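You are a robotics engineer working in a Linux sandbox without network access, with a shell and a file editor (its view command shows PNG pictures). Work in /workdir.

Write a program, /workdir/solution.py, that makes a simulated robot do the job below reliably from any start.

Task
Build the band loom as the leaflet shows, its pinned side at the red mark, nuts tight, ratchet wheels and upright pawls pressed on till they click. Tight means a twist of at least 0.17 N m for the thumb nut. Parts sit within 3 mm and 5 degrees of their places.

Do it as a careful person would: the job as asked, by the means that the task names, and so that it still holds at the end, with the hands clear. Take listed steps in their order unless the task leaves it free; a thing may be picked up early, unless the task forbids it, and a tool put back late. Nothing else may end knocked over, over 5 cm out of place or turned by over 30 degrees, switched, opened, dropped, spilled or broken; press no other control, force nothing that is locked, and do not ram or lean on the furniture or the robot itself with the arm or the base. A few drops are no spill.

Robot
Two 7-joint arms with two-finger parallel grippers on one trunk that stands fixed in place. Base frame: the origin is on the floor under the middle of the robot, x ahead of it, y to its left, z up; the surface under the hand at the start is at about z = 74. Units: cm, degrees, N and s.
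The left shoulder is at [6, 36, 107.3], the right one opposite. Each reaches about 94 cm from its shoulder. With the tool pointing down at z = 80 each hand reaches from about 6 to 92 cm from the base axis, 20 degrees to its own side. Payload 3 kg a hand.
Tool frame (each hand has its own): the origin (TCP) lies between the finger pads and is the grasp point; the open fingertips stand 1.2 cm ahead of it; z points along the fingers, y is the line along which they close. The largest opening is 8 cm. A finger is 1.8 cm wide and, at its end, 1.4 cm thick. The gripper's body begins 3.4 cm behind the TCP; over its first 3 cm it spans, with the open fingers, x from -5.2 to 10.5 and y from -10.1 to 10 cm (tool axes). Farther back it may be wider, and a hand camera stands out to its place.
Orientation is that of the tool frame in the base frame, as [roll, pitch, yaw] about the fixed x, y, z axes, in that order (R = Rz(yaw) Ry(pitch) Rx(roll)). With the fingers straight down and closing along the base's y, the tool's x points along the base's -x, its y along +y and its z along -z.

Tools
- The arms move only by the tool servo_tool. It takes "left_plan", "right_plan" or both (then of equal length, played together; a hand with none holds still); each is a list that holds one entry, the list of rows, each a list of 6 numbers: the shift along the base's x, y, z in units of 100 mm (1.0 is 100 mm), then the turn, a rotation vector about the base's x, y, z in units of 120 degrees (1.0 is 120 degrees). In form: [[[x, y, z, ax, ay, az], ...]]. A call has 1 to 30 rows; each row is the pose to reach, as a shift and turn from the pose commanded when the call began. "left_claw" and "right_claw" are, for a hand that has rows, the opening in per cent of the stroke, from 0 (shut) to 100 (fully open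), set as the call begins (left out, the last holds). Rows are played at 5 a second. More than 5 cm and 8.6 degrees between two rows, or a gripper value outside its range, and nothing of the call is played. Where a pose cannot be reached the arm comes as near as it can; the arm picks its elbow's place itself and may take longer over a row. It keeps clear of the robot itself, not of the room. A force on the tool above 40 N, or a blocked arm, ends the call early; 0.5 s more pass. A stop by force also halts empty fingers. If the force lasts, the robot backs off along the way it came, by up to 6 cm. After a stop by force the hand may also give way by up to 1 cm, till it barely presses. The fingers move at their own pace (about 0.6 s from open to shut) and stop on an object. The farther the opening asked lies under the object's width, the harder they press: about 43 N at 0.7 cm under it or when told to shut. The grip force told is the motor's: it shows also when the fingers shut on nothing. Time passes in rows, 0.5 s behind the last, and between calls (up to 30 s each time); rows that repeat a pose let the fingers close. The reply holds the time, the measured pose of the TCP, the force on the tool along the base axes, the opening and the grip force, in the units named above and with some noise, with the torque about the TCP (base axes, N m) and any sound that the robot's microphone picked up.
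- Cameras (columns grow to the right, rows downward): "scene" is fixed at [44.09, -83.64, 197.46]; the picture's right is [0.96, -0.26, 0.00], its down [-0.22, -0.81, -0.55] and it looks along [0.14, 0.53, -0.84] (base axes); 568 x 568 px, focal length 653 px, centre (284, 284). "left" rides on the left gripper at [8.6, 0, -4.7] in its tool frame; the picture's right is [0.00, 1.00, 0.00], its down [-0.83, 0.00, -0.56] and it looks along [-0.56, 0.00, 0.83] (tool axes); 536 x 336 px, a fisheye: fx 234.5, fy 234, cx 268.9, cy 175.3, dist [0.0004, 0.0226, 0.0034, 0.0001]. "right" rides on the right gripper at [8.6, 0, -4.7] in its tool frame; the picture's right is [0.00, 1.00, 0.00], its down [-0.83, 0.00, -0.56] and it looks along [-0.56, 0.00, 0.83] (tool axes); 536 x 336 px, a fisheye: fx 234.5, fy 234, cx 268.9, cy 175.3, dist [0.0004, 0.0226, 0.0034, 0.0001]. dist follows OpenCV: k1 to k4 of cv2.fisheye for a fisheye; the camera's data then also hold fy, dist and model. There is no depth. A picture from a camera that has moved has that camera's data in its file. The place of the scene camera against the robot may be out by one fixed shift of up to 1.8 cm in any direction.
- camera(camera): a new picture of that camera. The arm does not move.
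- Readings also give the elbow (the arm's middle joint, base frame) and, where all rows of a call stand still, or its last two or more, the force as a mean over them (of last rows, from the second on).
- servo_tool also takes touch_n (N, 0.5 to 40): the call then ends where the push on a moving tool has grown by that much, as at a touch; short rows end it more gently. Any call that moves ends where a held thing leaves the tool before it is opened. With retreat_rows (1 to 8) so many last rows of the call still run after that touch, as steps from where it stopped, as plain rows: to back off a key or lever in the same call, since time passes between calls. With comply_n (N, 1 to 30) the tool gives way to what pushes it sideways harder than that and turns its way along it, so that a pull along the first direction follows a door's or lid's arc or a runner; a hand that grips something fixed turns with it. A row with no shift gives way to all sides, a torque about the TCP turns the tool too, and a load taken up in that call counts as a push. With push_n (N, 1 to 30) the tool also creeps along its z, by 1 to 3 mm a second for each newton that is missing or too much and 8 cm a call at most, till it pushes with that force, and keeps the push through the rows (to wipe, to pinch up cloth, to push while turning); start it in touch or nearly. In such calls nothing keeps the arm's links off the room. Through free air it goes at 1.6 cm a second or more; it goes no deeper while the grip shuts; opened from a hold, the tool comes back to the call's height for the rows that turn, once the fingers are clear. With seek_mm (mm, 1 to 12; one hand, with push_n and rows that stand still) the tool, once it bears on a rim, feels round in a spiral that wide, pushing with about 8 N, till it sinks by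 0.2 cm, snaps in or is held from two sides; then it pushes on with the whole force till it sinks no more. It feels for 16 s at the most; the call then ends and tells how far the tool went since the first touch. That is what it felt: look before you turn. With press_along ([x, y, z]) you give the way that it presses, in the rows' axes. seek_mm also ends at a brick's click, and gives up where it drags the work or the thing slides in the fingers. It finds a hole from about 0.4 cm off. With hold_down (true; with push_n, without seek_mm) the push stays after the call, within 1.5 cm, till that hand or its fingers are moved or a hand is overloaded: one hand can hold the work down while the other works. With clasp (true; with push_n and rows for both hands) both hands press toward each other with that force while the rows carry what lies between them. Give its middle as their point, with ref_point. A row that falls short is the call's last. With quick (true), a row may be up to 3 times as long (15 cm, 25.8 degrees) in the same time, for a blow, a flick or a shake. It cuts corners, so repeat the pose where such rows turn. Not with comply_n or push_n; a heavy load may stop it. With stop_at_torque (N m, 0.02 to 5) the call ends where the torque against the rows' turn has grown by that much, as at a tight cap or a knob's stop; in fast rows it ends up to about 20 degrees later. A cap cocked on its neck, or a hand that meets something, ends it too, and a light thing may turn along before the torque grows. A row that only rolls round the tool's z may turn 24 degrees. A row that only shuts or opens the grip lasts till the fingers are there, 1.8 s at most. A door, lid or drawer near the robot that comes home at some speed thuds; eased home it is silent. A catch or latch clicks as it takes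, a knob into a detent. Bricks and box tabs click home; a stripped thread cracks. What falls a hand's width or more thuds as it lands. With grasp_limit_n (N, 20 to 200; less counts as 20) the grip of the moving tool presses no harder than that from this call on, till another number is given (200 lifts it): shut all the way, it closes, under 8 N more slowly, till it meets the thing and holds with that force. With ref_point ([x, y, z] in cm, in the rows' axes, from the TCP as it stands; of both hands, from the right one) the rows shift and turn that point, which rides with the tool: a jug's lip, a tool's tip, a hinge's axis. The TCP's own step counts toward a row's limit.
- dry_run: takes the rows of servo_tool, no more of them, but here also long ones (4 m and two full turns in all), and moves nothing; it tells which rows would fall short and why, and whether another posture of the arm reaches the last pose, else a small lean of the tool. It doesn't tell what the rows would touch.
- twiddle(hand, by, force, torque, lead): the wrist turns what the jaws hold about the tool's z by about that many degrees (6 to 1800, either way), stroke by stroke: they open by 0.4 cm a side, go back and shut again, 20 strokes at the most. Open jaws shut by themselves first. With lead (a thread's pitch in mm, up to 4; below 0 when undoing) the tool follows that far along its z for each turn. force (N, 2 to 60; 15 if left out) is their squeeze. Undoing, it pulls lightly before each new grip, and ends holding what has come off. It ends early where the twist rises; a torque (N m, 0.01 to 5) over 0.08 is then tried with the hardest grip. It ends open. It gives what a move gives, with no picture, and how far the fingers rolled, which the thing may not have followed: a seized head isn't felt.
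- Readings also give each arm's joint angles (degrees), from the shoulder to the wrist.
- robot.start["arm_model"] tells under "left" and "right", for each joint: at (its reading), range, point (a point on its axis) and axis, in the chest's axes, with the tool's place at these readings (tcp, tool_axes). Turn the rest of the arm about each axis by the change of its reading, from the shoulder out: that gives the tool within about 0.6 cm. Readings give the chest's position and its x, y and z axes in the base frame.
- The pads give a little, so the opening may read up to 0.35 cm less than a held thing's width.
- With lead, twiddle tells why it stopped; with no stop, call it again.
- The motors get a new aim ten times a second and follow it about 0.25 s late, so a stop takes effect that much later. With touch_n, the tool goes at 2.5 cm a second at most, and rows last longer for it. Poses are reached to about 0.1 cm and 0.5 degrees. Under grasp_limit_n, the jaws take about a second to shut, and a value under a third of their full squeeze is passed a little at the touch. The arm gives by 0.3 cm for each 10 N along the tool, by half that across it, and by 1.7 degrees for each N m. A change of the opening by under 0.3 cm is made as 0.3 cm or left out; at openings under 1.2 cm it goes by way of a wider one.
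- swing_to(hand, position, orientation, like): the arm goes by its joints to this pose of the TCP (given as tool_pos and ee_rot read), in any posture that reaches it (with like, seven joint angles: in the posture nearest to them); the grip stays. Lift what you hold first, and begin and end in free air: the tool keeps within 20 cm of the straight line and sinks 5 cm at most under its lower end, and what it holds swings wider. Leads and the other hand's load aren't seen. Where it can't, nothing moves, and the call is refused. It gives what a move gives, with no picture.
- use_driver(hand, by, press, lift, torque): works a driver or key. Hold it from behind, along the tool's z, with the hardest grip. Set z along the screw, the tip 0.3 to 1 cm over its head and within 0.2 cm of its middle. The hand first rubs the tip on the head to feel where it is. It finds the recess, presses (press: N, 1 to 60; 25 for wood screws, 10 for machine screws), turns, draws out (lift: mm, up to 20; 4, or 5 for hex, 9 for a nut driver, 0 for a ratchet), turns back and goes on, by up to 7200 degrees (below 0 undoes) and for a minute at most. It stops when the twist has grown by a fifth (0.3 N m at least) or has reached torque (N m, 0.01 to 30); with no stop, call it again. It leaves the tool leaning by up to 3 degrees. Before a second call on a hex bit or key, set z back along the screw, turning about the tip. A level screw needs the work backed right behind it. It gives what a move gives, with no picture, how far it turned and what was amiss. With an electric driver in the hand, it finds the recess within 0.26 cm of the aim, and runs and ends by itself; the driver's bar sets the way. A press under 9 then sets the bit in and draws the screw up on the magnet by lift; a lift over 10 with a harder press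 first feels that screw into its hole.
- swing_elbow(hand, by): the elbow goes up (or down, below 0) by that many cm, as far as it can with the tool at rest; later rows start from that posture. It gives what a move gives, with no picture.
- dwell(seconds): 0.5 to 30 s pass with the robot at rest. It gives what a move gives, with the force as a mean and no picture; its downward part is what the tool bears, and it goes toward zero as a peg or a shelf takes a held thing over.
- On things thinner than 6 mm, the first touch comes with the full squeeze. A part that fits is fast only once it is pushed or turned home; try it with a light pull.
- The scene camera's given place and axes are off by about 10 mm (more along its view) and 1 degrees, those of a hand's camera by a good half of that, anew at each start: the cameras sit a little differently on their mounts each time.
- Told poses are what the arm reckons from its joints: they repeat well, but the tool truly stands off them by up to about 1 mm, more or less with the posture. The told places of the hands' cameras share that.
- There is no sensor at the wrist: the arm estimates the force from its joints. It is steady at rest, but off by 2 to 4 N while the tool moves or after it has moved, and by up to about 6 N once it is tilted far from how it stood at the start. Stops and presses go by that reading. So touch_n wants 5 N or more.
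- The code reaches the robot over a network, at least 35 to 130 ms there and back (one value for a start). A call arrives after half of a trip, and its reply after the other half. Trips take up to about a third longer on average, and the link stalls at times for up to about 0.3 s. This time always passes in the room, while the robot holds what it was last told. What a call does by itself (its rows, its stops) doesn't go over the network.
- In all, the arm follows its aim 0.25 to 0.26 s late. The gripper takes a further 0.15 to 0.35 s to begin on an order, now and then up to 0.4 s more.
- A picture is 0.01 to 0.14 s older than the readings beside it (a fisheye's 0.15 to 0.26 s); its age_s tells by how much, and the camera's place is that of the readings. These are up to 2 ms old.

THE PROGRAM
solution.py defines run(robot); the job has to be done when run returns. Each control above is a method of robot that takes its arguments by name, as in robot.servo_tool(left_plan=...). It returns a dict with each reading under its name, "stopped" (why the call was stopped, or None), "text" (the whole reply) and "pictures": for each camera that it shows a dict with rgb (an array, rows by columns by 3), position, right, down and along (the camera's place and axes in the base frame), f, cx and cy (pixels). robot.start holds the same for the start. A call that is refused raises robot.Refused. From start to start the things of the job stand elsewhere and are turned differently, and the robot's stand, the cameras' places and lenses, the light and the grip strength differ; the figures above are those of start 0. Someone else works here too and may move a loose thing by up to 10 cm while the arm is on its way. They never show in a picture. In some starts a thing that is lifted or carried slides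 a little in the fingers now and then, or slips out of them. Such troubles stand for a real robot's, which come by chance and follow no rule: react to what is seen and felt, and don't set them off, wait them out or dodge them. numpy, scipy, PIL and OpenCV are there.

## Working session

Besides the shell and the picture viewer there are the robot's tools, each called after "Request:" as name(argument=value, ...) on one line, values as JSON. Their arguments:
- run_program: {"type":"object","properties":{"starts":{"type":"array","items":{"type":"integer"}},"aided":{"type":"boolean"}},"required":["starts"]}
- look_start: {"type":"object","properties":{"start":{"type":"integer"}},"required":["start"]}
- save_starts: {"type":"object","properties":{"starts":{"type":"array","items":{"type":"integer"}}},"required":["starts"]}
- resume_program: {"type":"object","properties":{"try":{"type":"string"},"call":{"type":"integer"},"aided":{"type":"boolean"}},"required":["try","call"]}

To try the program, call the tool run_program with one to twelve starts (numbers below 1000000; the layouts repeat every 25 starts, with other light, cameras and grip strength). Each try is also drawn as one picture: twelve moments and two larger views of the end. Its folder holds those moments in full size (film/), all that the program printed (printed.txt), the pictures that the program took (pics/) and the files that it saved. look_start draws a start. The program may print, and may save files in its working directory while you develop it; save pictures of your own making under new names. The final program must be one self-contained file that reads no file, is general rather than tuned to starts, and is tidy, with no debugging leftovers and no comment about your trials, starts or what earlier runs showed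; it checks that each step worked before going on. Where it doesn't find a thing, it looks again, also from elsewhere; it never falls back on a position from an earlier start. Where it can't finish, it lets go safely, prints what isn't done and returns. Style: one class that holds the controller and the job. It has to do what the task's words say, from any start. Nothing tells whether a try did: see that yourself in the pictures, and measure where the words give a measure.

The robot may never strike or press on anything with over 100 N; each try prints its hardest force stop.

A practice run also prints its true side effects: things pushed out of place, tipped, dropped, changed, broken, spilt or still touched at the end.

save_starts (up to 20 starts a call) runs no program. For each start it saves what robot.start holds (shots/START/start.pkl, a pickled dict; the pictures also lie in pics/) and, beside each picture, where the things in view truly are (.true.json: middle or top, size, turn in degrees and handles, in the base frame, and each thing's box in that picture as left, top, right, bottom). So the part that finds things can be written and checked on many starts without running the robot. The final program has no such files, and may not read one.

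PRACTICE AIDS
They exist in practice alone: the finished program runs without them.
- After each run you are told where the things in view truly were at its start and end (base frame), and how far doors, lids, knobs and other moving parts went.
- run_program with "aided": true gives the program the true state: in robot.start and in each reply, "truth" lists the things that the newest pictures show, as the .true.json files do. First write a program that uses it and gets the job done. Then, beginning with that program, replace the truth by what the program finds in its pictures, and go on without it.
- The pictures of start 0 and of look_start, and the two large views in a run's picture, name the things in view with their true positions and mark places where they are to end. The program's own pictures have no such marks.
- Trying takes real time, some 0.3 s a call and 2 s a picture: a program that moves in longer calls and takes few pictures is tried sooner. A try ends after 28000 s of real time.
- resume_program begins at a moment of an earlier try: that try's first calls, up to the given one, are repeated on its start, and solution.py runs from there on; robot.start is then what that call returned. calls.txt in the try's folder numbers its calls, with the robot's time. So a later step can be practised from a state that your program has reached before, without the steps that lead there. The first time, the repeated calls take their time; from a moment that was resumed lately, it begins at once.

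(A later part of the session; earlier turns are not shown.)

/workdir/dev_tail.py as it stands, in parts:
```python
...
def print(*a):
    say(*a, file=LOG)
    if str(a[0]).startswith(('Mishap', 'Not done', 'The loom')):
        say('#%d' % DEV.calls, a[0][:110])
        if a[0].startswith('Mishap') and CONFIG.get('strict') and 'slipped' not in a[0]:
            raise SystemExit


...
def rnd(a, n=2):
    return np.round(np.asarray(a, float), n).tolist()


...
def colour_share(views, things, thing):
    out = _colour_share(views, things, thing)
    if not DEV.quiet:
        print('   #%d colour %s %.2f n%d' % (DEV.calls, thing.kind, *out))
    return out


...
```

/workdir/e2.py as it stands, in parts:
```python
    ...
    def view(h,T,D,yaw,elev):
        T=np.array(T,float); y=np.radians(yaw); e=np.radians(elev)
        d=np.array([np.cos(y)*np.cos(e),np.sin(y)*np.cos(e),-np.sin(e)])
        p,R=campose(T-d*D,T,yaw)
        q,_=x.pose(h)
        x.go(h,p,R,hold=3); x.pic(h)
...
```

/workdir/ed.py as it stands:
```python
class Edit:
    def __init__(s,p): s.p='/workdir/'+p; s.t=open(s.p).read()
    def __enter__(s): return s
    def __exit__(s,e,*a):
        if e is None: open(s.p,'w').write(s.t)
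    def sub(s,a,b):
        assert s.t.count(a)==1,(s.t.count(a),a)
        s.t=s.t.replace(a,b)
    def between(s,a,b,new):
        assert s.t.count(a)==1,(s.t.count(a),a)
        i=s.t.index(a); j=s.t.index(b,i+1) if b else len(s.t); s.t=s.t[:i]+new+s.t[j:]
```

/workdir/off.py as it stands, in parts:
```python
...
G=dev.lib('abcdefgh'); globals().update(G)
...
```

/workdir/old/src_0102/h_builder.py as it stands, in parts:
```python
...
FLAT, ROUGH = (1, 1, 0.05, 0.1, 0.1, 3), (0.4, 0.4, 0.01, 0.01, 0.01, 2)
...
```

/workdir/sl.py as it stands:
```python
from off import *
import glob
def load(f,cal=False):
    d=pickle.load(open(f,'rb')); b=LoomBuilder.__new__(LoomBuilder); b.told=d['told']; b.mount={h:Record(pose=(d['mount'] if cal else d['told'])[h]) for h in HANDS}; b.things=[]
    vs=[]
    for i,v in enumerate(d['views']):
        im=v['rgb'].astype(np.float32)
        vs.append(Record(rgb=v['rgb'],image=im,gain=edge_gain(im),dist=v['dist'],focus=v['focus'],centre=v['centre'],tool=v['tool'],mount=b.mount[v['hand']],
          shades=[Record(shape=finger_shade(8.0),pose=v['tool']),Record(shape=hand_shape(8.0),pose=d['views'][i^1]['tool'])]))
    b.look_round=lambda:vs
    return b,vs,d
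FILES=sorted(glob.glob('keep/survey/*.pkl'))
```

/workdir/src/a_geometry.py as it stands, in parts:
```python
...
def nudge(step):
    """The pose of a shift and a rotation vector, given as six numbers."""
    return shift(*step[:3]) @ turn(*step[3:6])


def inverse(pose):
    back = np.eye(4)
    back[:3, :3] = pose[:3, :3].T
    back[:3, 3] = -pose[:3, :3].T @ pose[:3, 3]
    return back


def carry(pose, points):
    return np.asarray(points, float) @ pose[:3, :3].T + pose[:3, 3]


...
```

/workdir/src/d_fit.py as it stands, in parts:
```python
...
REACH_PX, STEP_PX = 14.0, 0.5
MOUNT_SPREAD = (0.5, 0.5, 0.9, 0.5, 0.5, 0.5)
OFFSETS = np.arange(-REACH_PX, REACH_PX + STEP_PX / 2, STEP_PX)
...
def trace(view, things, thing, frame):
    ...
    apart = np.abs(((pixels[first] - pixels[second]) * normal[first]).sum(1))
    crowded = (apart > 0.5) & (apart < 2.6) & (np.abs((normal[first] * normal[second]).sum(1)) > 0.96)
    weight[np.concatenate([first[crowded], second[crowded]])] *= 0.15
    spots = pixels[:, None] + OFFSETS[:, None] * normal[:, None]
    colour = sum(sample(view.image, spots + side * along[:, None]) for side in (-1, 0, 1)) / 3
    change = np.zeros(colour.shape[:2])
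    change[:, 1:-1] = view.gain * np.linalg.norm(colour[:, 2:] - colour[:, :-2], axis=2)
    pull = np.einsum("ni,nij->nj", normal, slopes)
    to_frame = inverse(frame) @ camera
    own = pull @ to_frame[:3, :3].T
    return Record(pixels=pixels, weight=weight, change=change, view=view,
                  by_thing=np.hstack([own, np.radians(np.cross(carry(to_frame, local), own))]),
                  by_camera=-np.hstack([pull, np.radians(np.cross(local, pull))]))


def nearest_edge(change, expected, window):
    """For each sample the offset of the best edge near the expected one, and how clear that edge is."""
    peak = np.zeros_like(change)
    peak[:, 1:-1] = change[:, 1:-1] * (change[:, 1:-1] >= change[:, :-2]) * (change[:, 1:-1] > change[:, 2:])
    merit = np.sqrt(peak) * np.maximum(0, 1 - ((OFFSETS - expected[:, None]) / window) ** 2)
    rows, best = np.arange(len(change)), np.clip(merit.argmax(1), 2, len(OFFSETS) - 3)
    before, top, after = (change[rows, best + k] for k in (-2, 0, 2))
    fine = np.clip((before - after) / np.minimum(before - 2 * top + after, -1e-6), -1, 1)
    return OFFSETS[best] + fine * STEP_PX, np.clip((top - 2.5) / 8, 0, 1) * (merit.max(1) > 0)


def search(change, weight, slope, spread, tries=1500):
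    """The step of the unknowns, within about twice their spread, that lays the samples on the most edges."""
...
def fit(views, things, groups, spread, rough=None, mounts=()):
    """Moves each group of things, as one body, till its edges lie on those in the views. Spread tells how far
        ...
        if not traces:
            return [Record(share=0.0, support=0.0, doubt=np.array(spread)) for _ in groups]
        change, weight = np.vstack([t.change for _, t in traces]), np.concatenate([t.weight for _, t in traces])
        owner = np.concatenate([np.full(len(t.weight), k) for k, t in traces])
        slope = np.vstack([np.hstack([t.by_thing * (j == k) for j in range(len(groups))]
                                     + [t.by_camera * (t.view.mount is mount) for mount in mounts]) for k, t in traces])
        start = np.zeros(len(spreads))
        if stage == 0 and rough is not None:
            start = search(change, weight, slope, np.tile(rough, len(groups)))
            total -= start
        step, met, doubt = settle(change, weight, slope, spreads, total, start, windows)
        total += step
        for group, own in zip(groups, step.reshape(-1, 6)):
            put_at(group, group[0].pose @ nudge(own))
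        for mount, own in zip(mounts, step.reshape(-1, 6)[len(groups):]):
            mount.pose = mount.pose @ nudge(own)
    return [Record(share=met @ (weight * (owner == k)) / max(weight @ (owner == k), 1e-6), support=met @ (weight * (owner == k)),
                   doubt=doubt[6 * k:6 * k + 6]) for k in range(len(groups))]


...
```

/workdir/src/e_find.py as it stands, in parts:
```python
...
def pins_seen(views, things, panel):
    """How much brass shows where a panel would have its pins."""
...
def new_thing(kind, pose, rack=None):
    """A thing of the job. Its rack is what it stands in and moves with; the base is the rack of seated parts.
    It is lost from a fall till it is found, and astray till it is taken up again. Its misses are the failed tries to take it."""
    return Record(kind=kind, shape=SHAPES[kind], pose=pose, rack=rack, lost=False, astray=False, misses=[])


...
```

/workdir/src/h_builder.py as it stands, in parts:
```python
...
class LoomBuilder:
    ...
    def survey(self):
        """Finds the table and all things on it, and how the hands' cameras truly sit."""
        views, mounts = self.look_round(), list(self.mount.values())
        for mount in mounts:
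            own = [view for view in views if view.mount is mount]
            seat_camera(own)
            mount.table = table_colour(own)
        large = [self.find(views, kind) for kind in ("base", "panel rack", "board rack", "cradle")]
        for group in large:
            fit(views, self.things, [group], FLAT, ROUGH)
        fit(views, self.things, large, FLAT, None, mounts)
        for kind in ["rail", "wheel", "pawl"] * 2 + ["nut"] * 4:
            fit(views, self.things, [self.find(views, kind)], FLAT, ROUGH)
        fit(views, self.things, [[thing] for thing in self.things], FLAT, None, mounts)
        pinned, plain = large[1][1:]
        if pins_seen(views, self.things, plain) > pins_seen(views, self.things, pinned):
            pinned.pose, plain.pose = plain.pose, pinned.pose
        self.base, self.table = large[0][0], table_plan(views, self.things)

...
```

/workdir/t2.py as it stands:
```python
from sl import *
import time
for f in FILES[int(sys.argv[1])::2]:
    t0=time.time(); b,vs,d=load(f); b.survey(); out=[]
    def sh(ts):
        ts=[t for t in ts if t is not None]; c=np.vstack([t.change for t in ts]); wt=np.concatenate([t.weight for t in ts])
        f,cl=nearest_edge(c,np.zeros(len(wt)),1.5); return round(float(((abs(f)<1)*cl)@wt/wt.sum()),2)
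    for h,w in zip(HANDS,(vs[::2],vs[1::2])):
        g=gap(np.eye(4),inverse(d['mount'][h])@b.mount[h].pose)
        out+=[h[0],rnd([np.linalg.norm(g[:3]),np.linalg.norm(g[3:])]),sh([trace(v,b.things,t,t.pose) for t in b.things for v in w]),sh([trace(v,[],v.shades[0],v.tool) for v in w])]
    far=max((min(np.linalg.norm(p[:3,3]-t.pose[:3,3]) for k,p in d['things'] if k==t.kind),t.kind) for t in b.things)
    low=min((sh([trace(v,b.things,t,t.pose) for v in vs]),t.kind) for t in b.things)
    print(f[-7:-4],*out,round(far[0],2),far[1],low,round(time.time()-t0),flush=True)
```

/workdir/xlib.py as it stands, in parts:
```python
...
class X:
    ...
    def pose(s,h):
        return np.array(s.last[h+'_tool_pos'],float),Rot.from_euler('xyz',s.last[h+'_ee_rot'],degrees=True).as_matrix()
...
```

View /workdir/v/t.png

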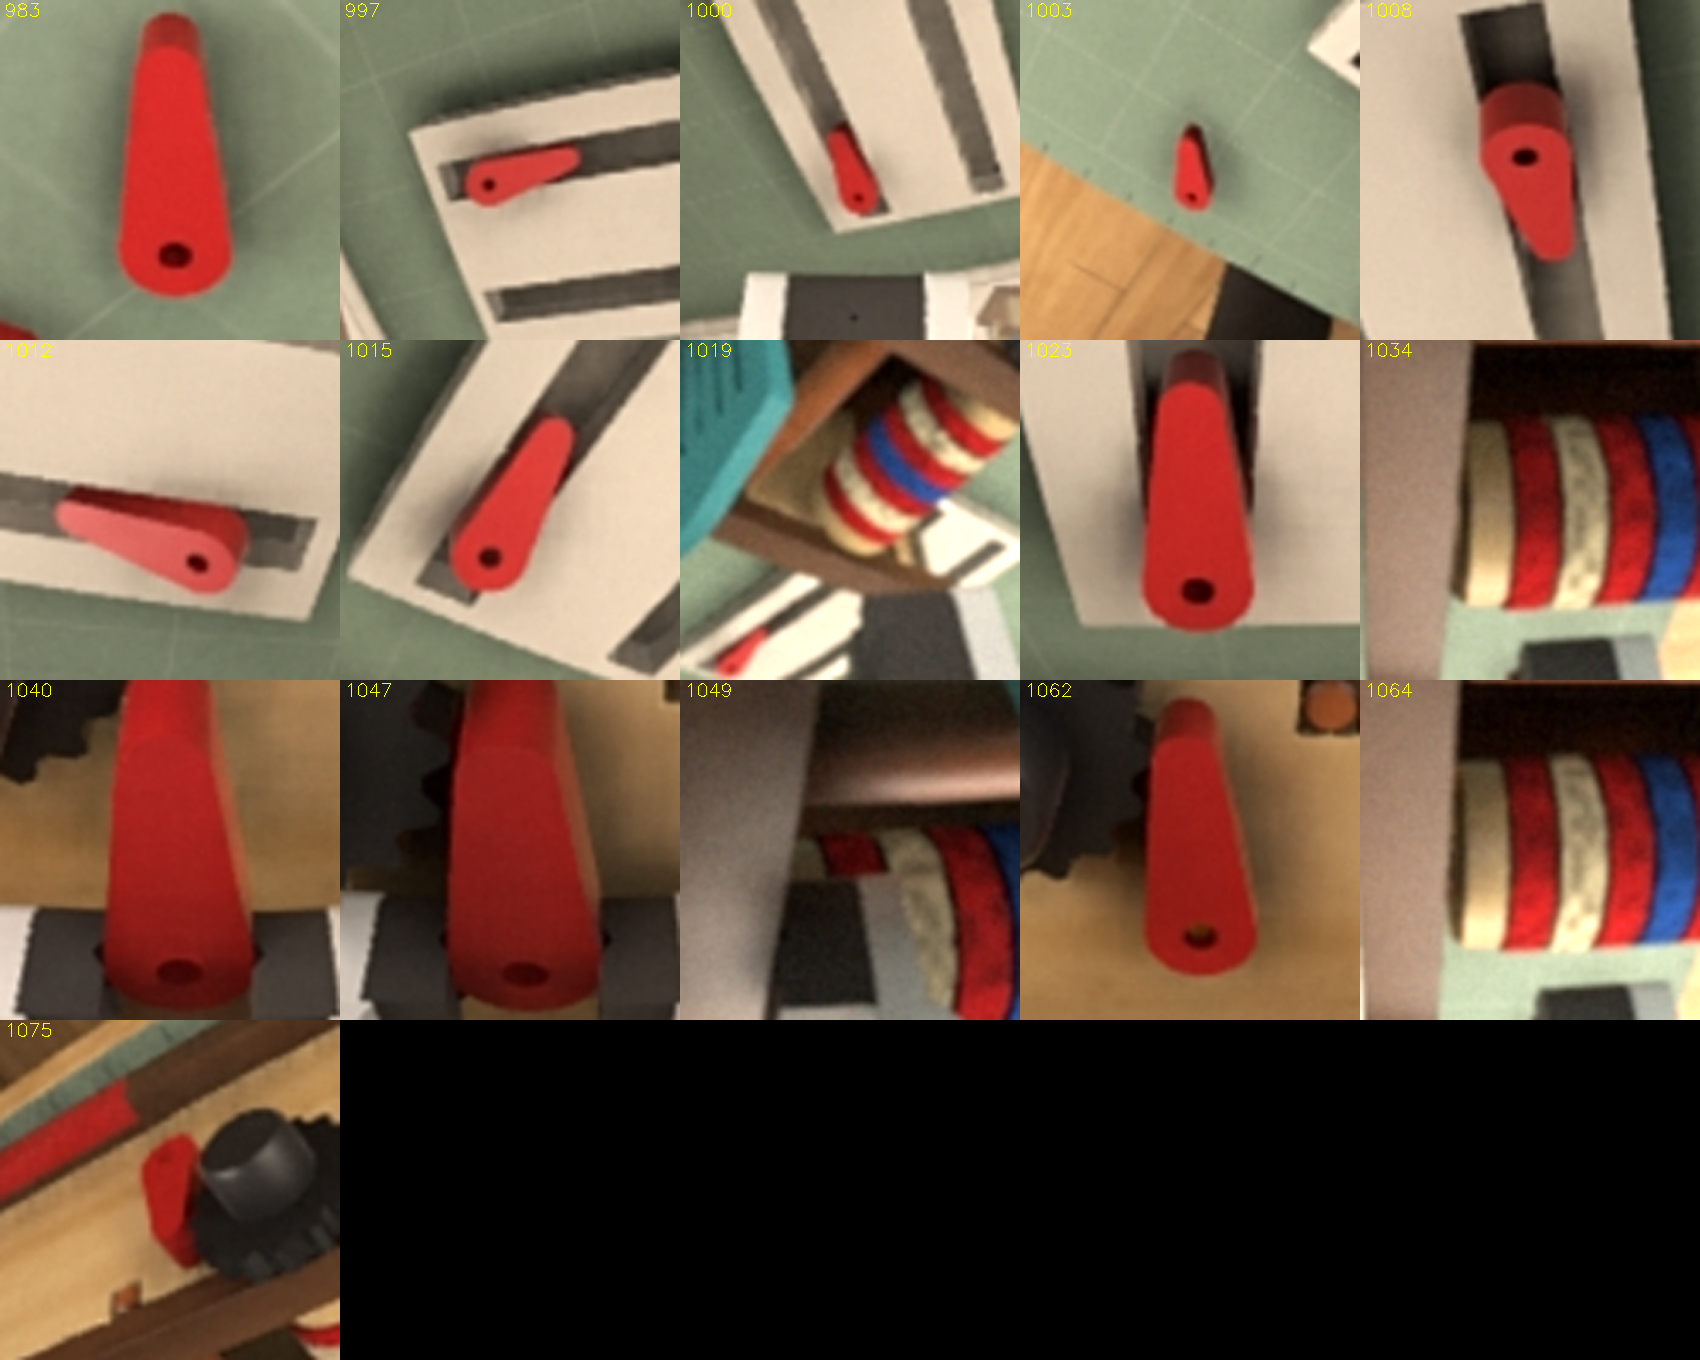

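```bash
cd /workdir && cat src/g_plan.py | sed -n 1,300p
```

```text
# ---------------------------------------------------------------- planning grips and paths

# The kinds that are pressed on till they click, and how their seats face.
CLICKING, FACING = ("wheel", "pawl"), turn(x=90)
# A nut slides on till this far over the rail, and is first run down to this height; the pitch of its thread.
THREAD, SNUG_NUT, PITCH = 0.62, 0.1, 0.1
# The leaflet's steps: what is done, to which kind of part, and that part's seat in the loom's frame.
STEPS = ([("set in", "pinned", lying(0, -ROW, 0, SLAB)), ("set in", "plain", lying(0, ROW, 180, SLAB))]
         + [("set in", "board", shift(u, 0, SLAB)) for u in (BOARD_U, -BOARD_U)] + [("set in", "heddle", shift(0, 0, SLAB))]
         + [("set in", "roller", shift(u, 0, ROLLER_W)) for u in (-ROLLER_U, ROLLER_U)]
         + [("set in", "warp", shift(-BEAM_U, 0, BEAM_W)), ("set in", "cloth", shift(BEAM_U, 0, BEAM_W))]
         + [("set in", "rail", shift(0, v, PANEL_TOP)) for v in (ROW, -ROW)]
         + [(action, "nut", shift(u, v, RAIL_TOP + THREAD)) for u, v in STUDS for action in ("set in", "run down")]
         + [("tighten", "nut", shift(u, v, RAIL_TOP)) for u, v in STUDS + STUDS[::2]]
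         + [("press on", "wheel", shift(u, -5.55, BEAM_W) @ FACING) for u in (-BEAM_U, BEAM_U)]
         + [("press on", "pawl", shift(u, -5.5, PIN_W) @ FACING @ turn(z=90)) for u in (-PIN_U, PIN_U)])
# For each kind: its width in the fingers, how far it goes into its seat, and its height when on the table.
WIDTH = {"pinned": 1.5, "plain": 1.5, "board": 0.8, "heddle": 0.6, "roller": 1.4, "warp": 3.8, "cloth": 3.0,
         "rail": 1.5, "nut": 2.4, "wheel": 2.4, "pawl": 1.8}
ENTRY = {"pinned": 1.4, "plain": 1.4, "board": 8.5, "heddle": 8.5, "roller": 0.95, "warp": 1.3, "cloth": 1.3,
         "rail": 2.5, "nut": 0.7, "wheel": 1.4, "pawl": 1.1}
REST = {"pinned": 1.4, "plain": 1.4, "board": 0.0, "heddle": 0.0, "roller": 0.7, "warp": 1.9, "cloth": 1.5,
        "rail": 0.0, "nut": 0.0, "wheel": 0.0, "pawl": 0.0}
# The blocks by which a fallen part can be pinched: middle, half sizes and the axes along which the fingers may close.
PANEL_BLOCKS = [((0, 0, 4.25), (13.5, 0.75, 4.25), (1,))] + [((u, 0, -0.7), (2, 0.75, 0.7), (0,)) for u in (-8, 8)]
BLOCKS = {"pinned": PANEL_BLOCKS, "plain": PANEL_BLOCKS, "board": [((0, 0, 2.5), (0.4, 4.45, 2.5), (0, 2))],
          "heddle": [((0, 0, 4.15), (0.3, 4.45, 4.15), (0,)), ((0, 0, 11.2), (0.3, 3.85, 2.9), (0, 1))],
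          "roller": [((0, 0, 0), (0.7, 3.9, 0.7), (0,))], "warp": [((0, 0, 0), (1.9, 3, 1.9), (0,))],
          "cloth": [((0, 0, 0), (1.5, 3, 1.5), (0,))], "rail": [((0, 0, 0.6), (13.5, 0.75, 0.6), (1, 2))],
          "nut": [((0, 0, 0.6), (1.2, 1.2, 0.6), (1, 2))], "pawl": [((0, 0, 0.6), (0.9, 0.9, 0.6), (1, 2))],
          "wheel": [((0, 0, 1.55), (1.18, 1.18, 0.75), (1,)), ((0, 0, 0.4), (1.2, 2.35, 0.4), (1,))]}
# How much wider than a part the fingers open as a rule, and in a tight spot; their widest opening.
GAPE, TIGHT_GAPE, OPEN = 1.1, 0.7, 8.0
# How far before a part the hand stops to look, and how far from the other hand it turns.
HOVER, STANDOFF = 4.5, 14.0
FOREARM_SHAPE = make_shape([block(5.0, (-6, 13), 5.0, "arm", 1), block((-30, 0), (-6, 13), 4.5, "arm")], plain=(0, 1))


def fingertip_depth(lean):
    return 1.2 * np.cos(np.radians(lean)) + 0.9 * abs(np.sin(np.radians(lean)))


def usual_grips(kind):
    """The ways to hold a kind that stands upright, each as a cost and the tool's pose in the kind's frame."""
    def over(point, yaws, leans, cost=0.0, floor=None):
        for yaw, lean in product(yaws, leans):
            height = point[2] if floor is None else floor + fingertip_depth(lean)
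            yield cost + abs(lean) / 10, pointing_down((point[0], point[1], height), yaw, lean)

    if kind in ("pinned", "plain"):
        options = [over((u, 0, 7.3), (0, 180), (0, 7, 14, -7, -14, -25, -35), u * u / 4) for u in (0, 2, -2, 3.4, -3.4, 6.8, -6.8)]
    elif kind == "board":
        options = [over((0, 0, 4.9), (90, -90), (0, 8, -8)), over((0, -4.2, 4.6), (-90,), (-35, -45)),
                   over((0, -4.2, 4.6), (90,), (33, 40))]
    elif kind == "heddle":
        options = [over((0, 0, 14.3), (90, -90), (0, 8, 16, 24, -12, -24, -36))]
    elif kind in ROLLING:
        options = [over((0, v, max(0.3, 1.45 - REST[kind])), (90, -90), (0, 10, -10, -20, -30), abs(v) / 2) for v in (0, 1.2, -1.2)]
    elif kind == "rail":
        options = [over((u, 0, 0), (0, 180), (0, 8, -10, -20), abs(u) / 8, 0.3) for u in (0, 3, -3, 6.5, -6.5)]
    elif kind == "nut":
        options = [over((0, 0, 0), (0,), (0, 10, 20, -15, -30), 0, 0.25)]
    elif kind == "wheel":
        options = [over((0, 0, 0), (0,), (0, 10, 18, -15, -25), 0, 0.95)]
        options += [over(short * turn(z=yaw)[:3, 0], (yaw,), (-26, -30, -33, -36, -40), 10 * short ** 2, 1.05)
                    for short, yaw in product((0.3, 0.6, 0.9), (0, 11.25))]
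    else:
        options = [over((-0.5, 0, 0), (180, 0), (0, 10, 18, -15, -30), 0, 0.3)]
    return [option for group in options for option in group]


def pinches(kind):
    """Ways to hold a kind that lies anyhow, from every side of its blocks: cost, the tool's pose and the width."""
    for middle, half, axes in BLOCKS[kind]:
        for closing, facing, side in product(axes, range(3), (1, -1)):
            if facing == closing:
                continue
            face, span = shift(*middle), half[3 - closing - facing]
            face[:3, 1:3] = np.eye(3)[:, [closing, facing]] * (1, side)
            face[:3, 0] = np.cross(face[:3, 1], face[:3, 2])
            floor = max(0.2 - half[facing], half[facing] - 2.8)
            offsets = np.linspace(0.7 - span, span - 0.7, 3 + 2 * int(span / 4)) if span > 1.3 else (0.0,)
            for offset, yaw, lean in product(offsets, (0, 180), (0, 14, -14, 27, -27, 42, -42)):
                back = (fingertip_depth(lean) - 0.5) / np.cos(np.radians(lean))
                hold = face @ pointing_down((offset, 0, floor + 0.5), yaw, lean) @ shift(z=-back)
                yield 4 + abs(lean) / 10 + np.linalg.norm(hold[:3, 3] - SHAPES[kind].centre) / 3, hold, 2 * half[closing]


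@lru_cache
def grips(kind):
    """All ways to hold a kind."""
    return ([Record(cost=cost, hold=hold, width=WIDTH[kind], gape=GAPE, usual=True) for cost, hold in usual_grips(kind)]
            + [Record(cost=cost, hold=hold, width=width, gape=TIGHT_GAPE, usual=False) for cost, hold, width in pinches(kind)])


@lru_cache
def likenesses(kind):
    """The turns after which a kind is as it was, each with a cost, the cheapest first."""
    rolls = (0, 12, -12, 22, -22, 32, -32, 42, -42) if kind in ROLLING else (0,)
    return [(abs(roll) / 20, turn(z=yaw) @ turn(y=roll)) for roll in rolls for yaw in np.arange(0, 360, PERIOD.get(kind, 360))]


def cloud(things):
    return np.vstack([carry(thing.pose, thing.shape.skin) for thing in things])


def room(shape, pose, points):
    """The distance from a shape to the nearest of some points, up to 3."""
    local = pose[:3, :3].T @ points.T - (pose[:3, 3] @ pose[:3, :3])[:, None]
    near = ((local > shape.low[:, None] - 3) & (local < shape.high[:, None] + 3)).all(0)
    return depth_in(shape, local[:, near].T).min(initial=3.0)


def forearm_room(hand, tool, points):
    arm = arm_of(hand, tool)
    frame, side = shift(*(SHOULDER[hand] + arm.way * arm.length)), unit(np.cross(arm.forearm, tool[:3, 2]))
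    frame[:3, :3] = np.array([arm.forearm, side, np.cross(arm.forearm, side)]).T
    return room(FOREARM_SHAPE, frame, points)


def hand_room(hand, tool, width, points):
    """The distance from a gripper and its forearm to the table and to some points. While the gripper points
    ahead, the arm is high up or before the table's edge."""
    shape = hand_shape(round(width, 1))
    if points_ahead(tool):
        return room(shape, tool, points)
    return min(forearm_room(hand, tool, points), room(shape, tool, points), carry(tool, shape.skin)[:, 2].min() - TABLE)


def hold_cost(hand, part, pose, hold, points, grip, taken=False):
    """The cost of a hold on a part that is at a pose, or inf. The open hand has to come and go along its
    fingers, the shut one along the part's way in: from the front into a level seat, else from above."""
    tool, seated = pose @ hold, pose is not part.pose and pose[2, 3] > TABLE + 5
    level = seated and abs(pose[2, 2]) < 0.5
    if level and (tool[2, 0] < 0.9 or tool[2, 2] > 0.14):
        return np.inf
    if not level and (tool[2, 2] > -0.55 or not reaches(hand, tool, 0.5 * (pose[2, 3] > TABLE + 0.1))):
        return np.inf
    if seated and part.kind == "nut" and tool[2, 2] > -0.999 and not taken:
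        return np.inf
    both, clear = points if taken else np.vstack([points, carry(pose, part.shape.skin)]), 3.0
    empty = [-tool[:3, 2] * min(back, HOVER) + UP * max(back - HOVER, 0) for back in (0, 1, 2.5, 4.5, 6.5, 9)]
    laden = [(pose[:3, 2] if level else UP) * back for back in (1, 2.5, 4, 7)]
    for steps, opening, obstacles in ((empty, min(grip.width + grip.gape, OPEN), both), (laden, grip.width, points)):
        for step in steps:
            clear = min(clear, hand_room(hand, moved(tool, step), opening, obstacles) + 0.15 * step.any())
            if clear < 0.12:
                return np.inf
    if level:
        return 10 * abs(tool[2, 1])
    arm = arm_of(hand, tool)
    missed = sum(side == hand and (np.abs(gap(miss, tool)) < (3,) * 3 + (20,) * 3).all() for side, miss in part.misses)
    return (max(0.0, arm.length - STRETCH + 3) ** 2 / 4 + max(0.0, 1 - clear) + abs(arm.spin - np.mean(SPIN_RANGE[hand])) / 400
            + (3 - forearm_room(hand, tool, points)) ** 2 / 4 + 3 * missed ** 2)


def choices_for(kind, hands=HANDS, usual=True):
    """Pairs of a hand and the number of a grip: the usual grips, or all."""
    return [(hand, number) for hand in hands for number, grip in enumerate(grips(kind)) if grip.usual or not usual]


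def holds(part, pose, points, choices):
    """For each choice of hand and grip that works on a part at a pose: its cost and the tool's pose in the part's frame."""
    found = {}
    for hand, number in choices:
        grip, best = grips(part.kind)[number], np.inf
        for cost, likeness in likenesses(part.kind):
            if cost < best:
                cost += hold_cost(hand, part, pose, likeness @ grip.hold, points, grip)
                if cost < best:
                    best = cost
                    found[hand, number] = Record(hand=hand, cost=cost + grip.cost / 2, hold=likeness @ grip.hold, width=grip.width)
    return found


def cheapest(taking, leaving, goal):
    """The best carry that is among both sets of holds, or None."""
    shared = [Record(take=taking[key], leave=leaving[key], goal=goal, cost=taking[key].cost + leaving[key].cost, first=None)
              for key in leaving if key in taking]
    return min(shared, key=lambda plan: plan.cost, default=None)


def by_rest(part, points, taking, wanted, rests):
    """The best carry to one of the first rests where the part can be taken anew in one of the wanted ways, or None."""
    upright = [key for key, take in taking.items() if take.hold[2, 2] < -0.55]
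    upright, relays = sorted(upright, key=lambda key: (not grips(part.kind)[key[1]].usual, taking[key].cost))[:60], []
    for rest in rests if upright else ():
        onward = [hold.cost for hold in holds(part, rest, points, wanted).values()]
        plan = onward and cheapest(taking, holds(part, rest, points, upright), rest)
        if plan:
            plan.cost += min(onward) + 10
            relays.append(plan)
        if len(relays) == 4:
            break
    return min(relays, key=lambda plan: plan.cost, default=None)


def meeting(part, pair, points):
    """The pose in the air in which two hands, each leaning in from its own side, can both hold a part; or None."""
    left, right = (pair[hand] for hand in HANDS)
    down = unit(left[:3, 2] + right[:3, 2])
    across = left[:3, 3] - right[:3, 3] - 20 * (left[:3, 2] - right[:3, 2])
    across = unit(across - (across @ down) * down)
    frame = shift(*(left[:3, 3] + right[:3, 3]) / 2)
    frame[:3, :3] = np.array([np.cross(down, across), across, -down]).T
    for height, yaw in product(range(96, 114, 4), (0, 20, -20)):
        pose = lying(60, 0, yaw, height) @ inverse(frame)
        if room(part.shape, pose, points) > 2.9 and all(
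                reaches(hand, pose @ hold, 2, 25) and hand_room(hand, pose @ hold, OPEN, points) > 2.9 for hand, hold in pair.items()):
            return pose
    return None


def by_passing(part, points, taking, leaving, goal):
    """The best carry in which one hand takes the part and the other takes it over in the air, or None."""
    def apart(first, second):
        clear = 1.0
        for mover, still in ((first, second), (second, first)):
            obstacles = carry(still.hold, hand_shape(round(still.width, 1)).skin)
            for back in (0.0, 2.0, 5.0):
                clear = min(clear, room(hand_shape(round(min(mover.width + GAPE, OPEN), 1)), mover.hold @ shift(z=-back), obstacles))
                if clear < 0.25:
                    return clear
        return clear

    pairs = []
    for first, leave, (cost, likeness) in product(taking.values(), leaving.values(), likenesses(part.kind)):
        if first.hand != leave.hand:
            take = Record(hand=leave.hand, hold=likeness @ leave.hold, width=leave.width)
            between = first.hold[:3, 3] - take.hold[:3, 3] - 8 * (first.hold[:3, 2] - take.hold[:3, 2])
            if between @ between > 8 ** 2:
                pairs.append((first.cost + leave.cost + cost + 40 / np.sqrt(between @ between), first, take, leave))
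    best = None
    for cost, first, take, leave in sorted(pairs, key=lambda pair: pair[0]):
        if best and cost > best.cost:
            break
        clear = apart(first, take)
        if clear >= 0.25 and (best is None or cost + 4 * (1 - clear) < best.cost):
            air = meeting(part, {first.hand: first.hold, take.hand: take.hold}, points)
            if air is not None:
                best = Record(take=take, leave=leave, goal=goal, cost=cost + 4 * (1 - clear),
                              first=Record(take=first, leave=first, goal=air))
    return best


def plan_carry(part, goals, things, rests=(), hands=HANDS):
    """The next carry that brings a part toward the first of some goals that can be had, or None. If no single grip
    serves at both ends, the part is taken anew from a rest on the table, or passed from hand to hand. Rails and boards
    always go to a rest after that, since their place in the fingers is hard to see; the heddle does not stand alone."""
    points, leaving = cloud([thing for thing in things if thing is not part]), {}
    taking = holds(part, part.pose, points, choices_for(part.kind))
    for place in goals:
        found = holds(part, place, points, choices_for(part.kind, hands))
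        plan = cheapest(taking, found, place)
        if plan:
            return plan
        if found and not leaving:
            goal, leaving = place, found
    if not leaving:
        return None
    rests, serving = list(rests) * (part.kind != "heddle"), sorted(leaving, key=lambda choice: leaving[choice].cost)[:6]
    plan = by_rest(part, points, taking, serving, rests)
    if plan:
        return plan
    taking = holds(part, part.pose, points, choices_for(part.kind, usual=False))
    plan = by_rest(part, points, taking, serving, rests)
    if not plan and part.kind not in ("rail", "board"):
        plan = by_passing(part, points, taking, leaving, goal)
    for rest in islice((rest for rest in rests if holds(part, rest, points, serving)), 0, 12, 3):
        plan = plan or by_passing(part, points, taking, holds(part, rest, points, choices_for(part.kind, usual=False)), rest)
    plan = plan or cheapest(taking, holds(part, goal, points, [choice for choice in taking if choice[0] in hands]), goal)
    if plan:
        plan.cost += 20
    return plan


def plan_rest(hand, part, hold, width, things, places):
    """Where to leave a held part: standing at one of some places where it can be taken anew, or else as it hangs."""
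    points, grip = cloud([thing for thing in things if thing is not part]), Record(width=width, gape=TIGHT_GAPE)
    for place, (_, likeness) in product(places, likenesses(part.kind)):
        if (hold_cost(hand, part, place @ likeness, hold, points, grip, True) < 2.5
                and any(anew.cost < 2.5 for anew in holds(part, place, points, choices_for(part.kind)).values())):
            return place @ likeness
    for place, yaw in product(places, range(0, 360, 45)):
        pose = turn(z=yaw) @ part.pose
        pose = moved(pose, np.append((place[:3, 3] - carry(pose, part.shape.centre))[:2], TABLE - carry(pose, part.shape.skin)[:, 2].min()))
        if hold_cost(hand, part, pose, hold, points, grip, True) < 2.5 and room(part.shape, pose, points) > 2:
            return pose
    raise RuntimeError("there is no place to leave the %s" % part.kind)


def plan_drag(part, things, table):
    """A hand, the pose in which its shut fingers bear on a part's top, and the way to draw the part clear; or None."""
    points, own = cloud([thing for thing in things if thing is not part]), carry(part.pose, inner_points(part.shape)[0])
    others, top = cKDTree(points), own[own[:, 2] > own[:, 2].max() - 0.2]

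    def freedom(way):
        on_table = min(cv2.pointPolygonTest(table.outline, tuple(point[:2] + way[:2]), True) for point in own[::7]) > 1
        blocked = min(others.query(own + share * way)[0].min() for share in (0.25, 0.5, 0.75)) < 0.9 * min(0.6, others.query(own)[0].min())
```

```bash
cd /workdir && grep -n "def nudge" -A5 src/a_geometry.py; python3 - <<'E'
from ed import Edit
with Edit('src/d_fit.py') as e:
    e.sub('''MOUNT_SPREAD = (0.5, 0.5, 0.9, 0.5, 0.5, 0.5)''','''# How far off a camera may sit once it sees the fingertips right: a shift and a turn about the TCP.
MOUNT_SPREAD = (0.06, 0.06, 0.06, 0.5, 0.5, 0.5)''')
    e.sub('''            start = search(change, weight, slope, np.tile(rough, len(groups)))
''','''            start = search(change, weight, slope, np.concatenate([rough] * len(groups) + [MOUNT_SPREAD] * len(mounts)))
''')
    e.between('''    to_frame = inverse(frame) @ camera''','''

def nearest_edge''','''
    def by_step(to_frame):
        own = pull @ to_frame[:3, :3].T
        return np.hstack([own, np.radians(np.cross(carry(to_frame, local), own))])

    return Record(pixels=pixels, weight=weight, change=change, view=view,
                  by_thing=by_step(inverse(frame) @ camera), by_camera=-by_step(view.mount.pose))
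''')
    e.sub('mount.pose = mount.pose @ nudge(own)','mount.pose = nudge(own) @ mount.pose')
with Edit('src/h_builder.py') as e:
    e.sub('''        for group in large:
            fit(views, self.things, [group], FLAT, ROUGH)
        fit(views, self.things, large, FLAT, None, mounts)
''','''        for mount in mounts:
            fit([view for view in views if view.mount is mount], self.things, large[:1], FLAT, (0.3, 0.3, 0.01, 0.01, 0.01, 0.7), [mount])
        for _ in range(2):
            for group in large:
                fit(views, self.things, [group], FLAT, ROUGH)
            fit(views, self.things, large, FLAT, None, mounts)
''')
E
export OMP_NUM_THREADS=1 OPENBLAS_NUM_THREADS=1; python3 t2.py 0 > o0.txt & python3 t2.py 1 > o1.txt; wait; sort o0.txt o1.txt
```

```text
36:def nudge(step):
37-    """The pose of a shift and a rotation vector, given as six numbers."""
38-    return shift(*step[:3]) @ turn(*step[3:6])
39-
40-
41-def inverse(pose):
100 l [0.05, 0.03] 0.91 0.98 r [0.06, 0.07] 0.93 0.98 0.12 roller (0.78, 'heddle') 50
101 l [0.04, 0.04] 0.91 0.93 r [0.03, 0.03] 0.91 0.94 0.23 roller (0.66, 'heddle') 52
103 l [0.08, 0.1] 0.87 0.96 r [0.05, 0.05] 0.92 0.95 0.07 roller (0.73, 'wheel') 51
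105 l [0.05, 0.05] 0.92 0.96 r [0.13, 0.17] 0.92 0.92 0.16 roller (0.75, 'heddle') 50
106 l [0.03, 0.03] 0.92 0.95 r [0.02, 0.02] 0.94 0.99 86.81 board (0.74, 'heddle') 53
107 l [0.13, 0.08] 0.94 0.98 r [0.15, 0.08] 0.89 0.68 0.18 roller (0.74, 'wheel') 53
116 l [0.02, 0.02] 0.89 0.92 r [0.07, 0.08] 0.94 0.96 0.29 wheel (0.66, 'wheel') 52
117 l [0.06, 0.04] 0.9 0.97 r [0.05, 0.07] 0.92 0.96 0.05 roller (0.72, 'heddle') 51
118 l [0.03, 0.04] 0.92 0.96 r [0.01, 0.01] 0.92 0.96 0.28 rail (0.56, 'heddle') 50
119 l [0.03, 0.04] 0.92 0.92 r [0.01, 0.02] 0.94 0.95 68.47 rail (0.82, 'heddle') 52
120 l [0.03, 0.03] 0.86 0.93 r [0.01, 0.0] 0.94 0.98 0.08 roller (0.52, 'heddle') 53
121 l [0.08, 0.12] 0.92 0.64 r [0.02, 0.03] 0.87 0.89 0.11 heddle (0.62, 'heddle') 51
202 l [0.06, 0.1] 0.9 0.95 r [0.15, 0.17] 0.89 0.91 0.28 wheel (0.54, 'wheel') 49
204 l [0.01, 0.01] 0.85 0.93 r [0.02, 0.03] 0.95 0.97 0.06 board (0.73, 'heddle') 40
208 l [0.02, 0.02] 0.92 0.96 r [0.03, 0.03] 0.93 0.95 63.31 rail (0.73, 'heddle') 40
209 l [0.03, 0.01] 0.93 0.96 r [0.02, 0.01] 0.88 0.94 0.03 plain (0.73, 'wheel') 37
210 l [0.1, 0.12] 0.91 0.99 r [0.03, 0.05] 0.92 0.98 0.04 board (0.77, 'heddle') 51
211 l [1.34, 0.48] 0.92 0.99 r [0.88, 0.08] 0.93 0.97 1.27 heddle (0.7, 'heddle') 38
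212 l [0.07, 0.09] 0.86 0.95 r [0.04, 0.05] 0.93 0.96 0.07 board (0.72, 'heddle') 50
213 l [0.02, 0.0] 0.88 0.98 r [0.02, 0.03] 0.92 0.92 0.02 plain (0.76, 'wheel') 45
214 l [0.05, 0.06] 0.92 0.98 r [0.01, 0.01] 0.88 0.96 3.37 rail (0.72, 'wheel') 40
215 l [0.04, 0.05] 0.9 0.93 r [0.0, 0.0] 0.93 0.93 0.04 heddle (0.71, 'heddle') 45
223 l [0.03, 0.04] 0.9 0.96 r [0.03, 0.02] 0.89 0.93 0.04 warp (0.61, 'heddle') 36
224 l [0.04, 0.04] 0.94 0.98 r [0.03, 0.04] 0.89 0.63 0.03 board (0.74, 'wheel') 40
```

```bash
cd /workdir && grep -c "== site" runs/038_start106/log.txt runs/038_start119/log.txt runs/040_start208/log.txt runs/040_start214/log.txt; head -12 runs/038_start106/log.txt | cut -c1-160; cat > t1.py <<'E'
from sl import *
b,vs,d=load(FILES[4]); b.survey()
print([(k,rnd(p[:3,3],1)) for k,p in d['things'] if 'board' in k or k=='heddle'])
print([(t.kind,rnd(t.pose[:3,3],1)) for t in b.things if 'board' in t.kind or t.kind=='heddle'])
E
python3 t1.py; sed -n 300,425p src/g_plan.py
```

```text
runs/038_start106/log.txt:1
runs/038_start119/log.txt:2
runs/040_start208/log.txt:2
runs/040_start214/log.txt:2
   #22 fit0 base share 0.92 n745 step [0.27, 0.17, -0.0, -0.01, 0.03, -0.8]
   #22 fit1 base share 0.94 n1382 step [-0.02, 0.06, -0.01, -0.05, -0.05, -0.01]
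== site: call 22 t=26 cpu=32
   pick rail left at [57.0, -15.0, 75.6] z[-0.0, 0.0, -1.0] w1.5 cost 0.6 -> [72.0, 54.0, 74.0]
   #30 best2 of 1 (rail) share 0.95 n353 step [-0.06, -0.04, -0.08, -0.03, -0.0, -0.06]
   #30 colour rail 0.86 n538
   #33 closed True w1.41 grip 38 q[40, 56, 6, 80, -7, 44, -40]
   #38 fit3 (rail) share 0.99 n92 step [-0.03, 0.02, 0.0, 0.0, 0.14, 0.02]
   #38 best4 of 1 (rail) share 0.99 n92 step [0.01, 0.0, -0.0, -0.0, 0.01, 0.0]
   #38 held rail [-0.03, 0.02, 0.0, 0.0, 0.14, 0.02]
   pick rail left at [62.9, -14.5, 75.5] z[-0.0, -0.0, -1.0] w1.5 cost 0.9 -> [75.0, 48.0, 74.0]
   #48 best5 of 1 (rail) share 0.99 n347 step [-0.04, -0.06, -0.06, -0.02, -0.0, -0.03]
[('board rack', [69.0, -52.1, 74.0]), ('heddle', [69.4, -47.4, 74.4]), ('board', [68.8, -52.3, 74.4]), ('board', [68.1, -57.1, 74.4])]
[('board rack', [76.5, 29.8, 74.0]), ('heddle', [74.1, 25.1, 74.4]), ('board', [76.5, 29.8, 74.4]), ('board', [78.7, 34.0, 74.4])]
        blocked = min(others.query(own + share * way)[0].min() for share in (0.25, 0.5, 0.75)) < 0.9 * min(0.6, others.query(own)[0].min())
        return (on_table and not blocked) * np.minimum(others.query(own + way)[0], 9).mean()

    ways = sorted((5 * turn(z=angle)[:3, 0] for angle in range(0, 360, 30)), key=freedom, reverse=True)
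    spots = top[np.argsort(np.linalg.norm(top - top.mean(0), axis=1))[::max(1, len(top) // 5)]]
    for way, spot, lean, hand, yaw in product(ways[:3], spots, (0, -20, 20, -35), HANDS, range(0, 360, 30)):
        tool = pointing_down(spot + UP * (0.2 + fingertip_depth(lean)), yaw, lean)
        if freedom(way) and all(reaches(hand, pose, 1) and hand_room(hand, pose, 0.0, points) > 0.3
                                for pose in (moved(tool, step) for step in (0 * way, way / 2, way, 3 * UP))):
            return hand, tool, way
    return None


def plan_backing(rail, goal, things):
    """For each hand that can hold the rail right behind a goal, its hold."""
    points, found = cloud([thing for thing in things if thing is not rail]), {}
    u = np.copysign(6.5, (inverse(rail.pose) @ goal)[0, 3])
    for hand in HANDS:
        tries = [pointing_down((u, 0, 1.55), yaw, lean) for yaw in (0, 180) for lean in (0, 8, -8)]
        costs = [hold_cost(hand, rail, rail.pose, hold, points, grips("rail")[0]) + 50 * (1 + hold[2, 2]) for hold in tries]
        if min(costs) < np.inf:
            found[hand] = Record(hand=hand, hold=tries[np.argmin(costs)], width=WIDTH["rail"])
    return found


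def over_nut(hand, nut, roll):
    """The tool's pose for turning a nut, with the fingertips clear of the rail."""
    return pointing_down((*nut.pose[:2, 3], TABLE + RAIL_TOP + 1.65), bearing(hand, nut.pose[:2, 3]) + roll)


def free_places(part, things, table, near, clear=2.2):
    """Poses in which a part can rest on the table, well clear of the things, the nearest to a point first."""
    others = cKDTree(np.vstack([cloud([thing for thing in things if thing is not part])[:, :2], table.clutter]))
    spots = level_grid((45, 86, -75, 75), TABLE + REST[part.kind], 3.0).reshape(-1, 3)
    for x, y, z in sorted(spots, key=lambda spot: np.linalg.norm(spot[:2] - near)):
        for yaw in np.arange(0, PERIOD.get(part.kind, 360), 45 if part.kind == "board" else 90):
            pose = lying(x, y, yaw, z)
            corners = carry(pose, [(a[0], b[1], 0) for a in (part.shape.low, part.shape.high) for b in (part.shape.low, part.shape.high)])
            if (min(cv2.pointPolygonTest(table.outline, tuple(corner[:2]), True) for corner in corners) > 2.0
                    and others.query(carry(pose, part.shape.skin)[:, :2], distance_upper_bound=6)[0].min() > clear):
                yield pose


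def clear_above(hand, tool, width, things):
    """A pose drawn within reach and raised till the hand is clear of the things."""
    points, tool = cloud(things), within_reach(hand, tool)
    while tool[2, 3] < 105 and hand_room(hand, tool, width, points) < 1.5:
        tool = within_reach(hand, moved(tool, UP))
    return tool


def route(hand, start, goal, width, things, load=None):
    """Poses that lead a hand and its load from start to goal, over the things at the lowest safe level.
    The last stretch down is slow."""
    points = cloud([thing for thing in things if thing is not load])
    held = load and inverse(start) @ load.pose

    def safe(tool):
        return hand_room(hand, tool, width, points) > 1.3 and (
            load is None or room(load.shape, tool @ held, points) > min(1.6 + load.shape.high.max() / 10, 2.9)
            and carry(tool @ held, load.shape.skin)[:, 2].min() > TABLE + 1)

    for level in np.arange(min(start[2, 3], goal[2, 3], 110), 112, 2.0):
        first, last = (within_reach(hand, moved(pose, UP * max(0.0, level - pose[2, 3]))) for pose in (start, goal))
        if all(safe(within_reach(hand, tool)) for tool in [first] + stretch_of(hand, first, last, 1.5, 6.0)):
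            break
    pace, near = 3.5 if load else 4.5, within_reach(hand, moved(goal, UP * np.clip(last[2, 3] - goal[2, 3], 0, 4)))
    path = stretch_of(hand, start, first, pace) + [first] if first[2, 3] > start[2, 3] + 0.1 else []
    path += [within_reach(hand, tool) for tool in stretch_of(hand, first, last, pace)] + [last]
    descent = stretch_of(hand, last, near, 2.5) + stretch_of(hand, near, goal, 1.0)
    if min(hand_room(hand, tool, width, points) for tool in descent) < -0.2:
        raise RuntimeError("the %s hand has no room where it is to go" % hand)
    return path + descent


def footprint_room(base, pose, points):
    return room(base.shape, pose, points * (1, 1, 0) + (0, 0, TABLE + 1))


def slide_of(start, end):
    """Poses in which the base slides over the table from start to end."""
    step = gap(start, end)
    count = int(max(1, np.ceil(np.linalg.norm(step[:3]) + abs(step[5]) / 4)))
    return [moved(start, step * share) for share in np.arange(count + 1) / count]


def plan_site(base, things, table):
    """The path of the base to the table's edge, between the racks. It turns its red mark to the front on the
    way, at a place where its feet stay on the table."""
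    racks, y = cloud([thing for thing in things if thing.kind in RACKED]), base.pose[1, 3]
    edge = max(min(x for x in np.arange(40, 70, 0.25) if cv2.pointPolygonTest(table.outline, (x, y + side), False) >= 0)
               for side in (-16, 16))
    askew = np.radians(min(abs(wrap(heading(base.pose) + 90)), 68))
    pivot = edge + 7.3 * np.cos(askew) + 16 * np.sin(askew)
    paths = []
    for aside in sorted(np.arange(-6.0, 6.5), key=lambda aside: abs(y + aside)):
        marks = [base.pose, lying(pivot, y + aside, heading(base.pose)), lying(pivot, y + aside, -90), lying(edge + 7.3, y + aside, -90)]
        paths.append([base.pose] + [pose for start, end in zip(marks, marks[1:]) for pose in slide_of(start, end)[1:]])
    return max(paths, key=lambda path: min(2.0, *(footprint_room(base, pose, racks) for pose in path[::-2])))


def plan_slide(path, things):
    """The longest first part of a path along which two hands can lead the base by its studs, and their holds."""
    points, found = cloud(things), {hand: [] for hand in HANDS}
    marks = sorted({*range(0, len(path), 3), len(path) - 1})
    for hand, (u, v), lean, yaw in product(HANDS, STUDS, (0, 15, 30), range(0, 360, 30)):
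        hold, tools = pointing_down((u, v, STUD_TOP - 2.0), yaw, lean), []
        for tool in (path[mark] @ hold for mark in marks):
            if not reaches(hand, tool, 1.0) or hand_room(hand, tool, 2.5, points) < 1 or tools and abs(arm_of(hand, tool).spin - arm_of(hand, tools[-1]).spin) > 90:
                break
            tools.append(tool)
        if tools:
            cost = lean + max(arm.length + abs(arm.spin) / 20 for arm in (arm_of(hand, tool) for tool in tools))
            found[hand].append(Record(cost=cost, u=u, hold=hold, y=np.array([tool[1, 3] for tool in tools])))
    options = [(0, 0.0, None)]
    for left, right in product(found["left"], found["right"]):
        count = min(len(left.y), len(right.y))
        count = int(np.cumprod(left.y[:count] > right.y[:count] - 3).sum())
        if left.u != right.u and count > 1:
            options.append((marks[count - 1] + 1, -left.cost - right.cost, {"left": left.hold, "right": right.hold}))
    length, _, pair = max(options, key=lambda option: option[:2])
    return path[:length], pair
```

```bash
cd /workdir && python3 - <<'E'
from ed import Edit
with Edit('src/h_builder.py') as e:
    e.sub('("base", "panel rack", "board rack", "cradle")]','("base", "panel rack", "cradle", "board rack")]')
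E
cat > t3.py <<'E'
from sl import *
import off
for f in FILES[int(sys.argv[1])::2]:
    b,vs,d=load(f); out={}
    orig=G['likeliest'] if 'o' not in G else G['o']; G['o']=orig
    def lk(views,others,group,box):
        m,p=orig(views,others,group,box); k=group[0].kind
        out.setdefault(k,[]).append(round(m,2))
        if len(out[k])=={'rail':2,'wheel':2,'pawl':2,'nut':4}.get(k,1):
            g2=[new_thing(t.kind,p@inverse(group[0].pose)@t.pose) for t in group]
            out[k]=[min(out[k]),round(orig(views,others+g2,group,box)[0],2)]
        return m,p
    G['likeliest']=lk
    b.survey()
    print(f[-7:-4],' '.join('%s %.2f/%.2f'%(k[:5],*v) for k,v in out.items()),'col',min((round(colour_share(vs,b.things,t)[0],2),t.kind) for t in b.things),
      'pins',[round(pins_seen(vs,b.things,t),2) for t in b.things[2:4]],flush=True)
E
export OMP_NUM_THREADS=1 OPENBLAS_NUM_THREADS=1; python3 t3.py 0 > o0.txt & python3 t3.py 1 > o1.txt; wait; sort o0.txt o1.txt
```

```text
Still running in the background as job /tmp/bash_jobs.1000/e4892fcf5763 (pid 5520).
```

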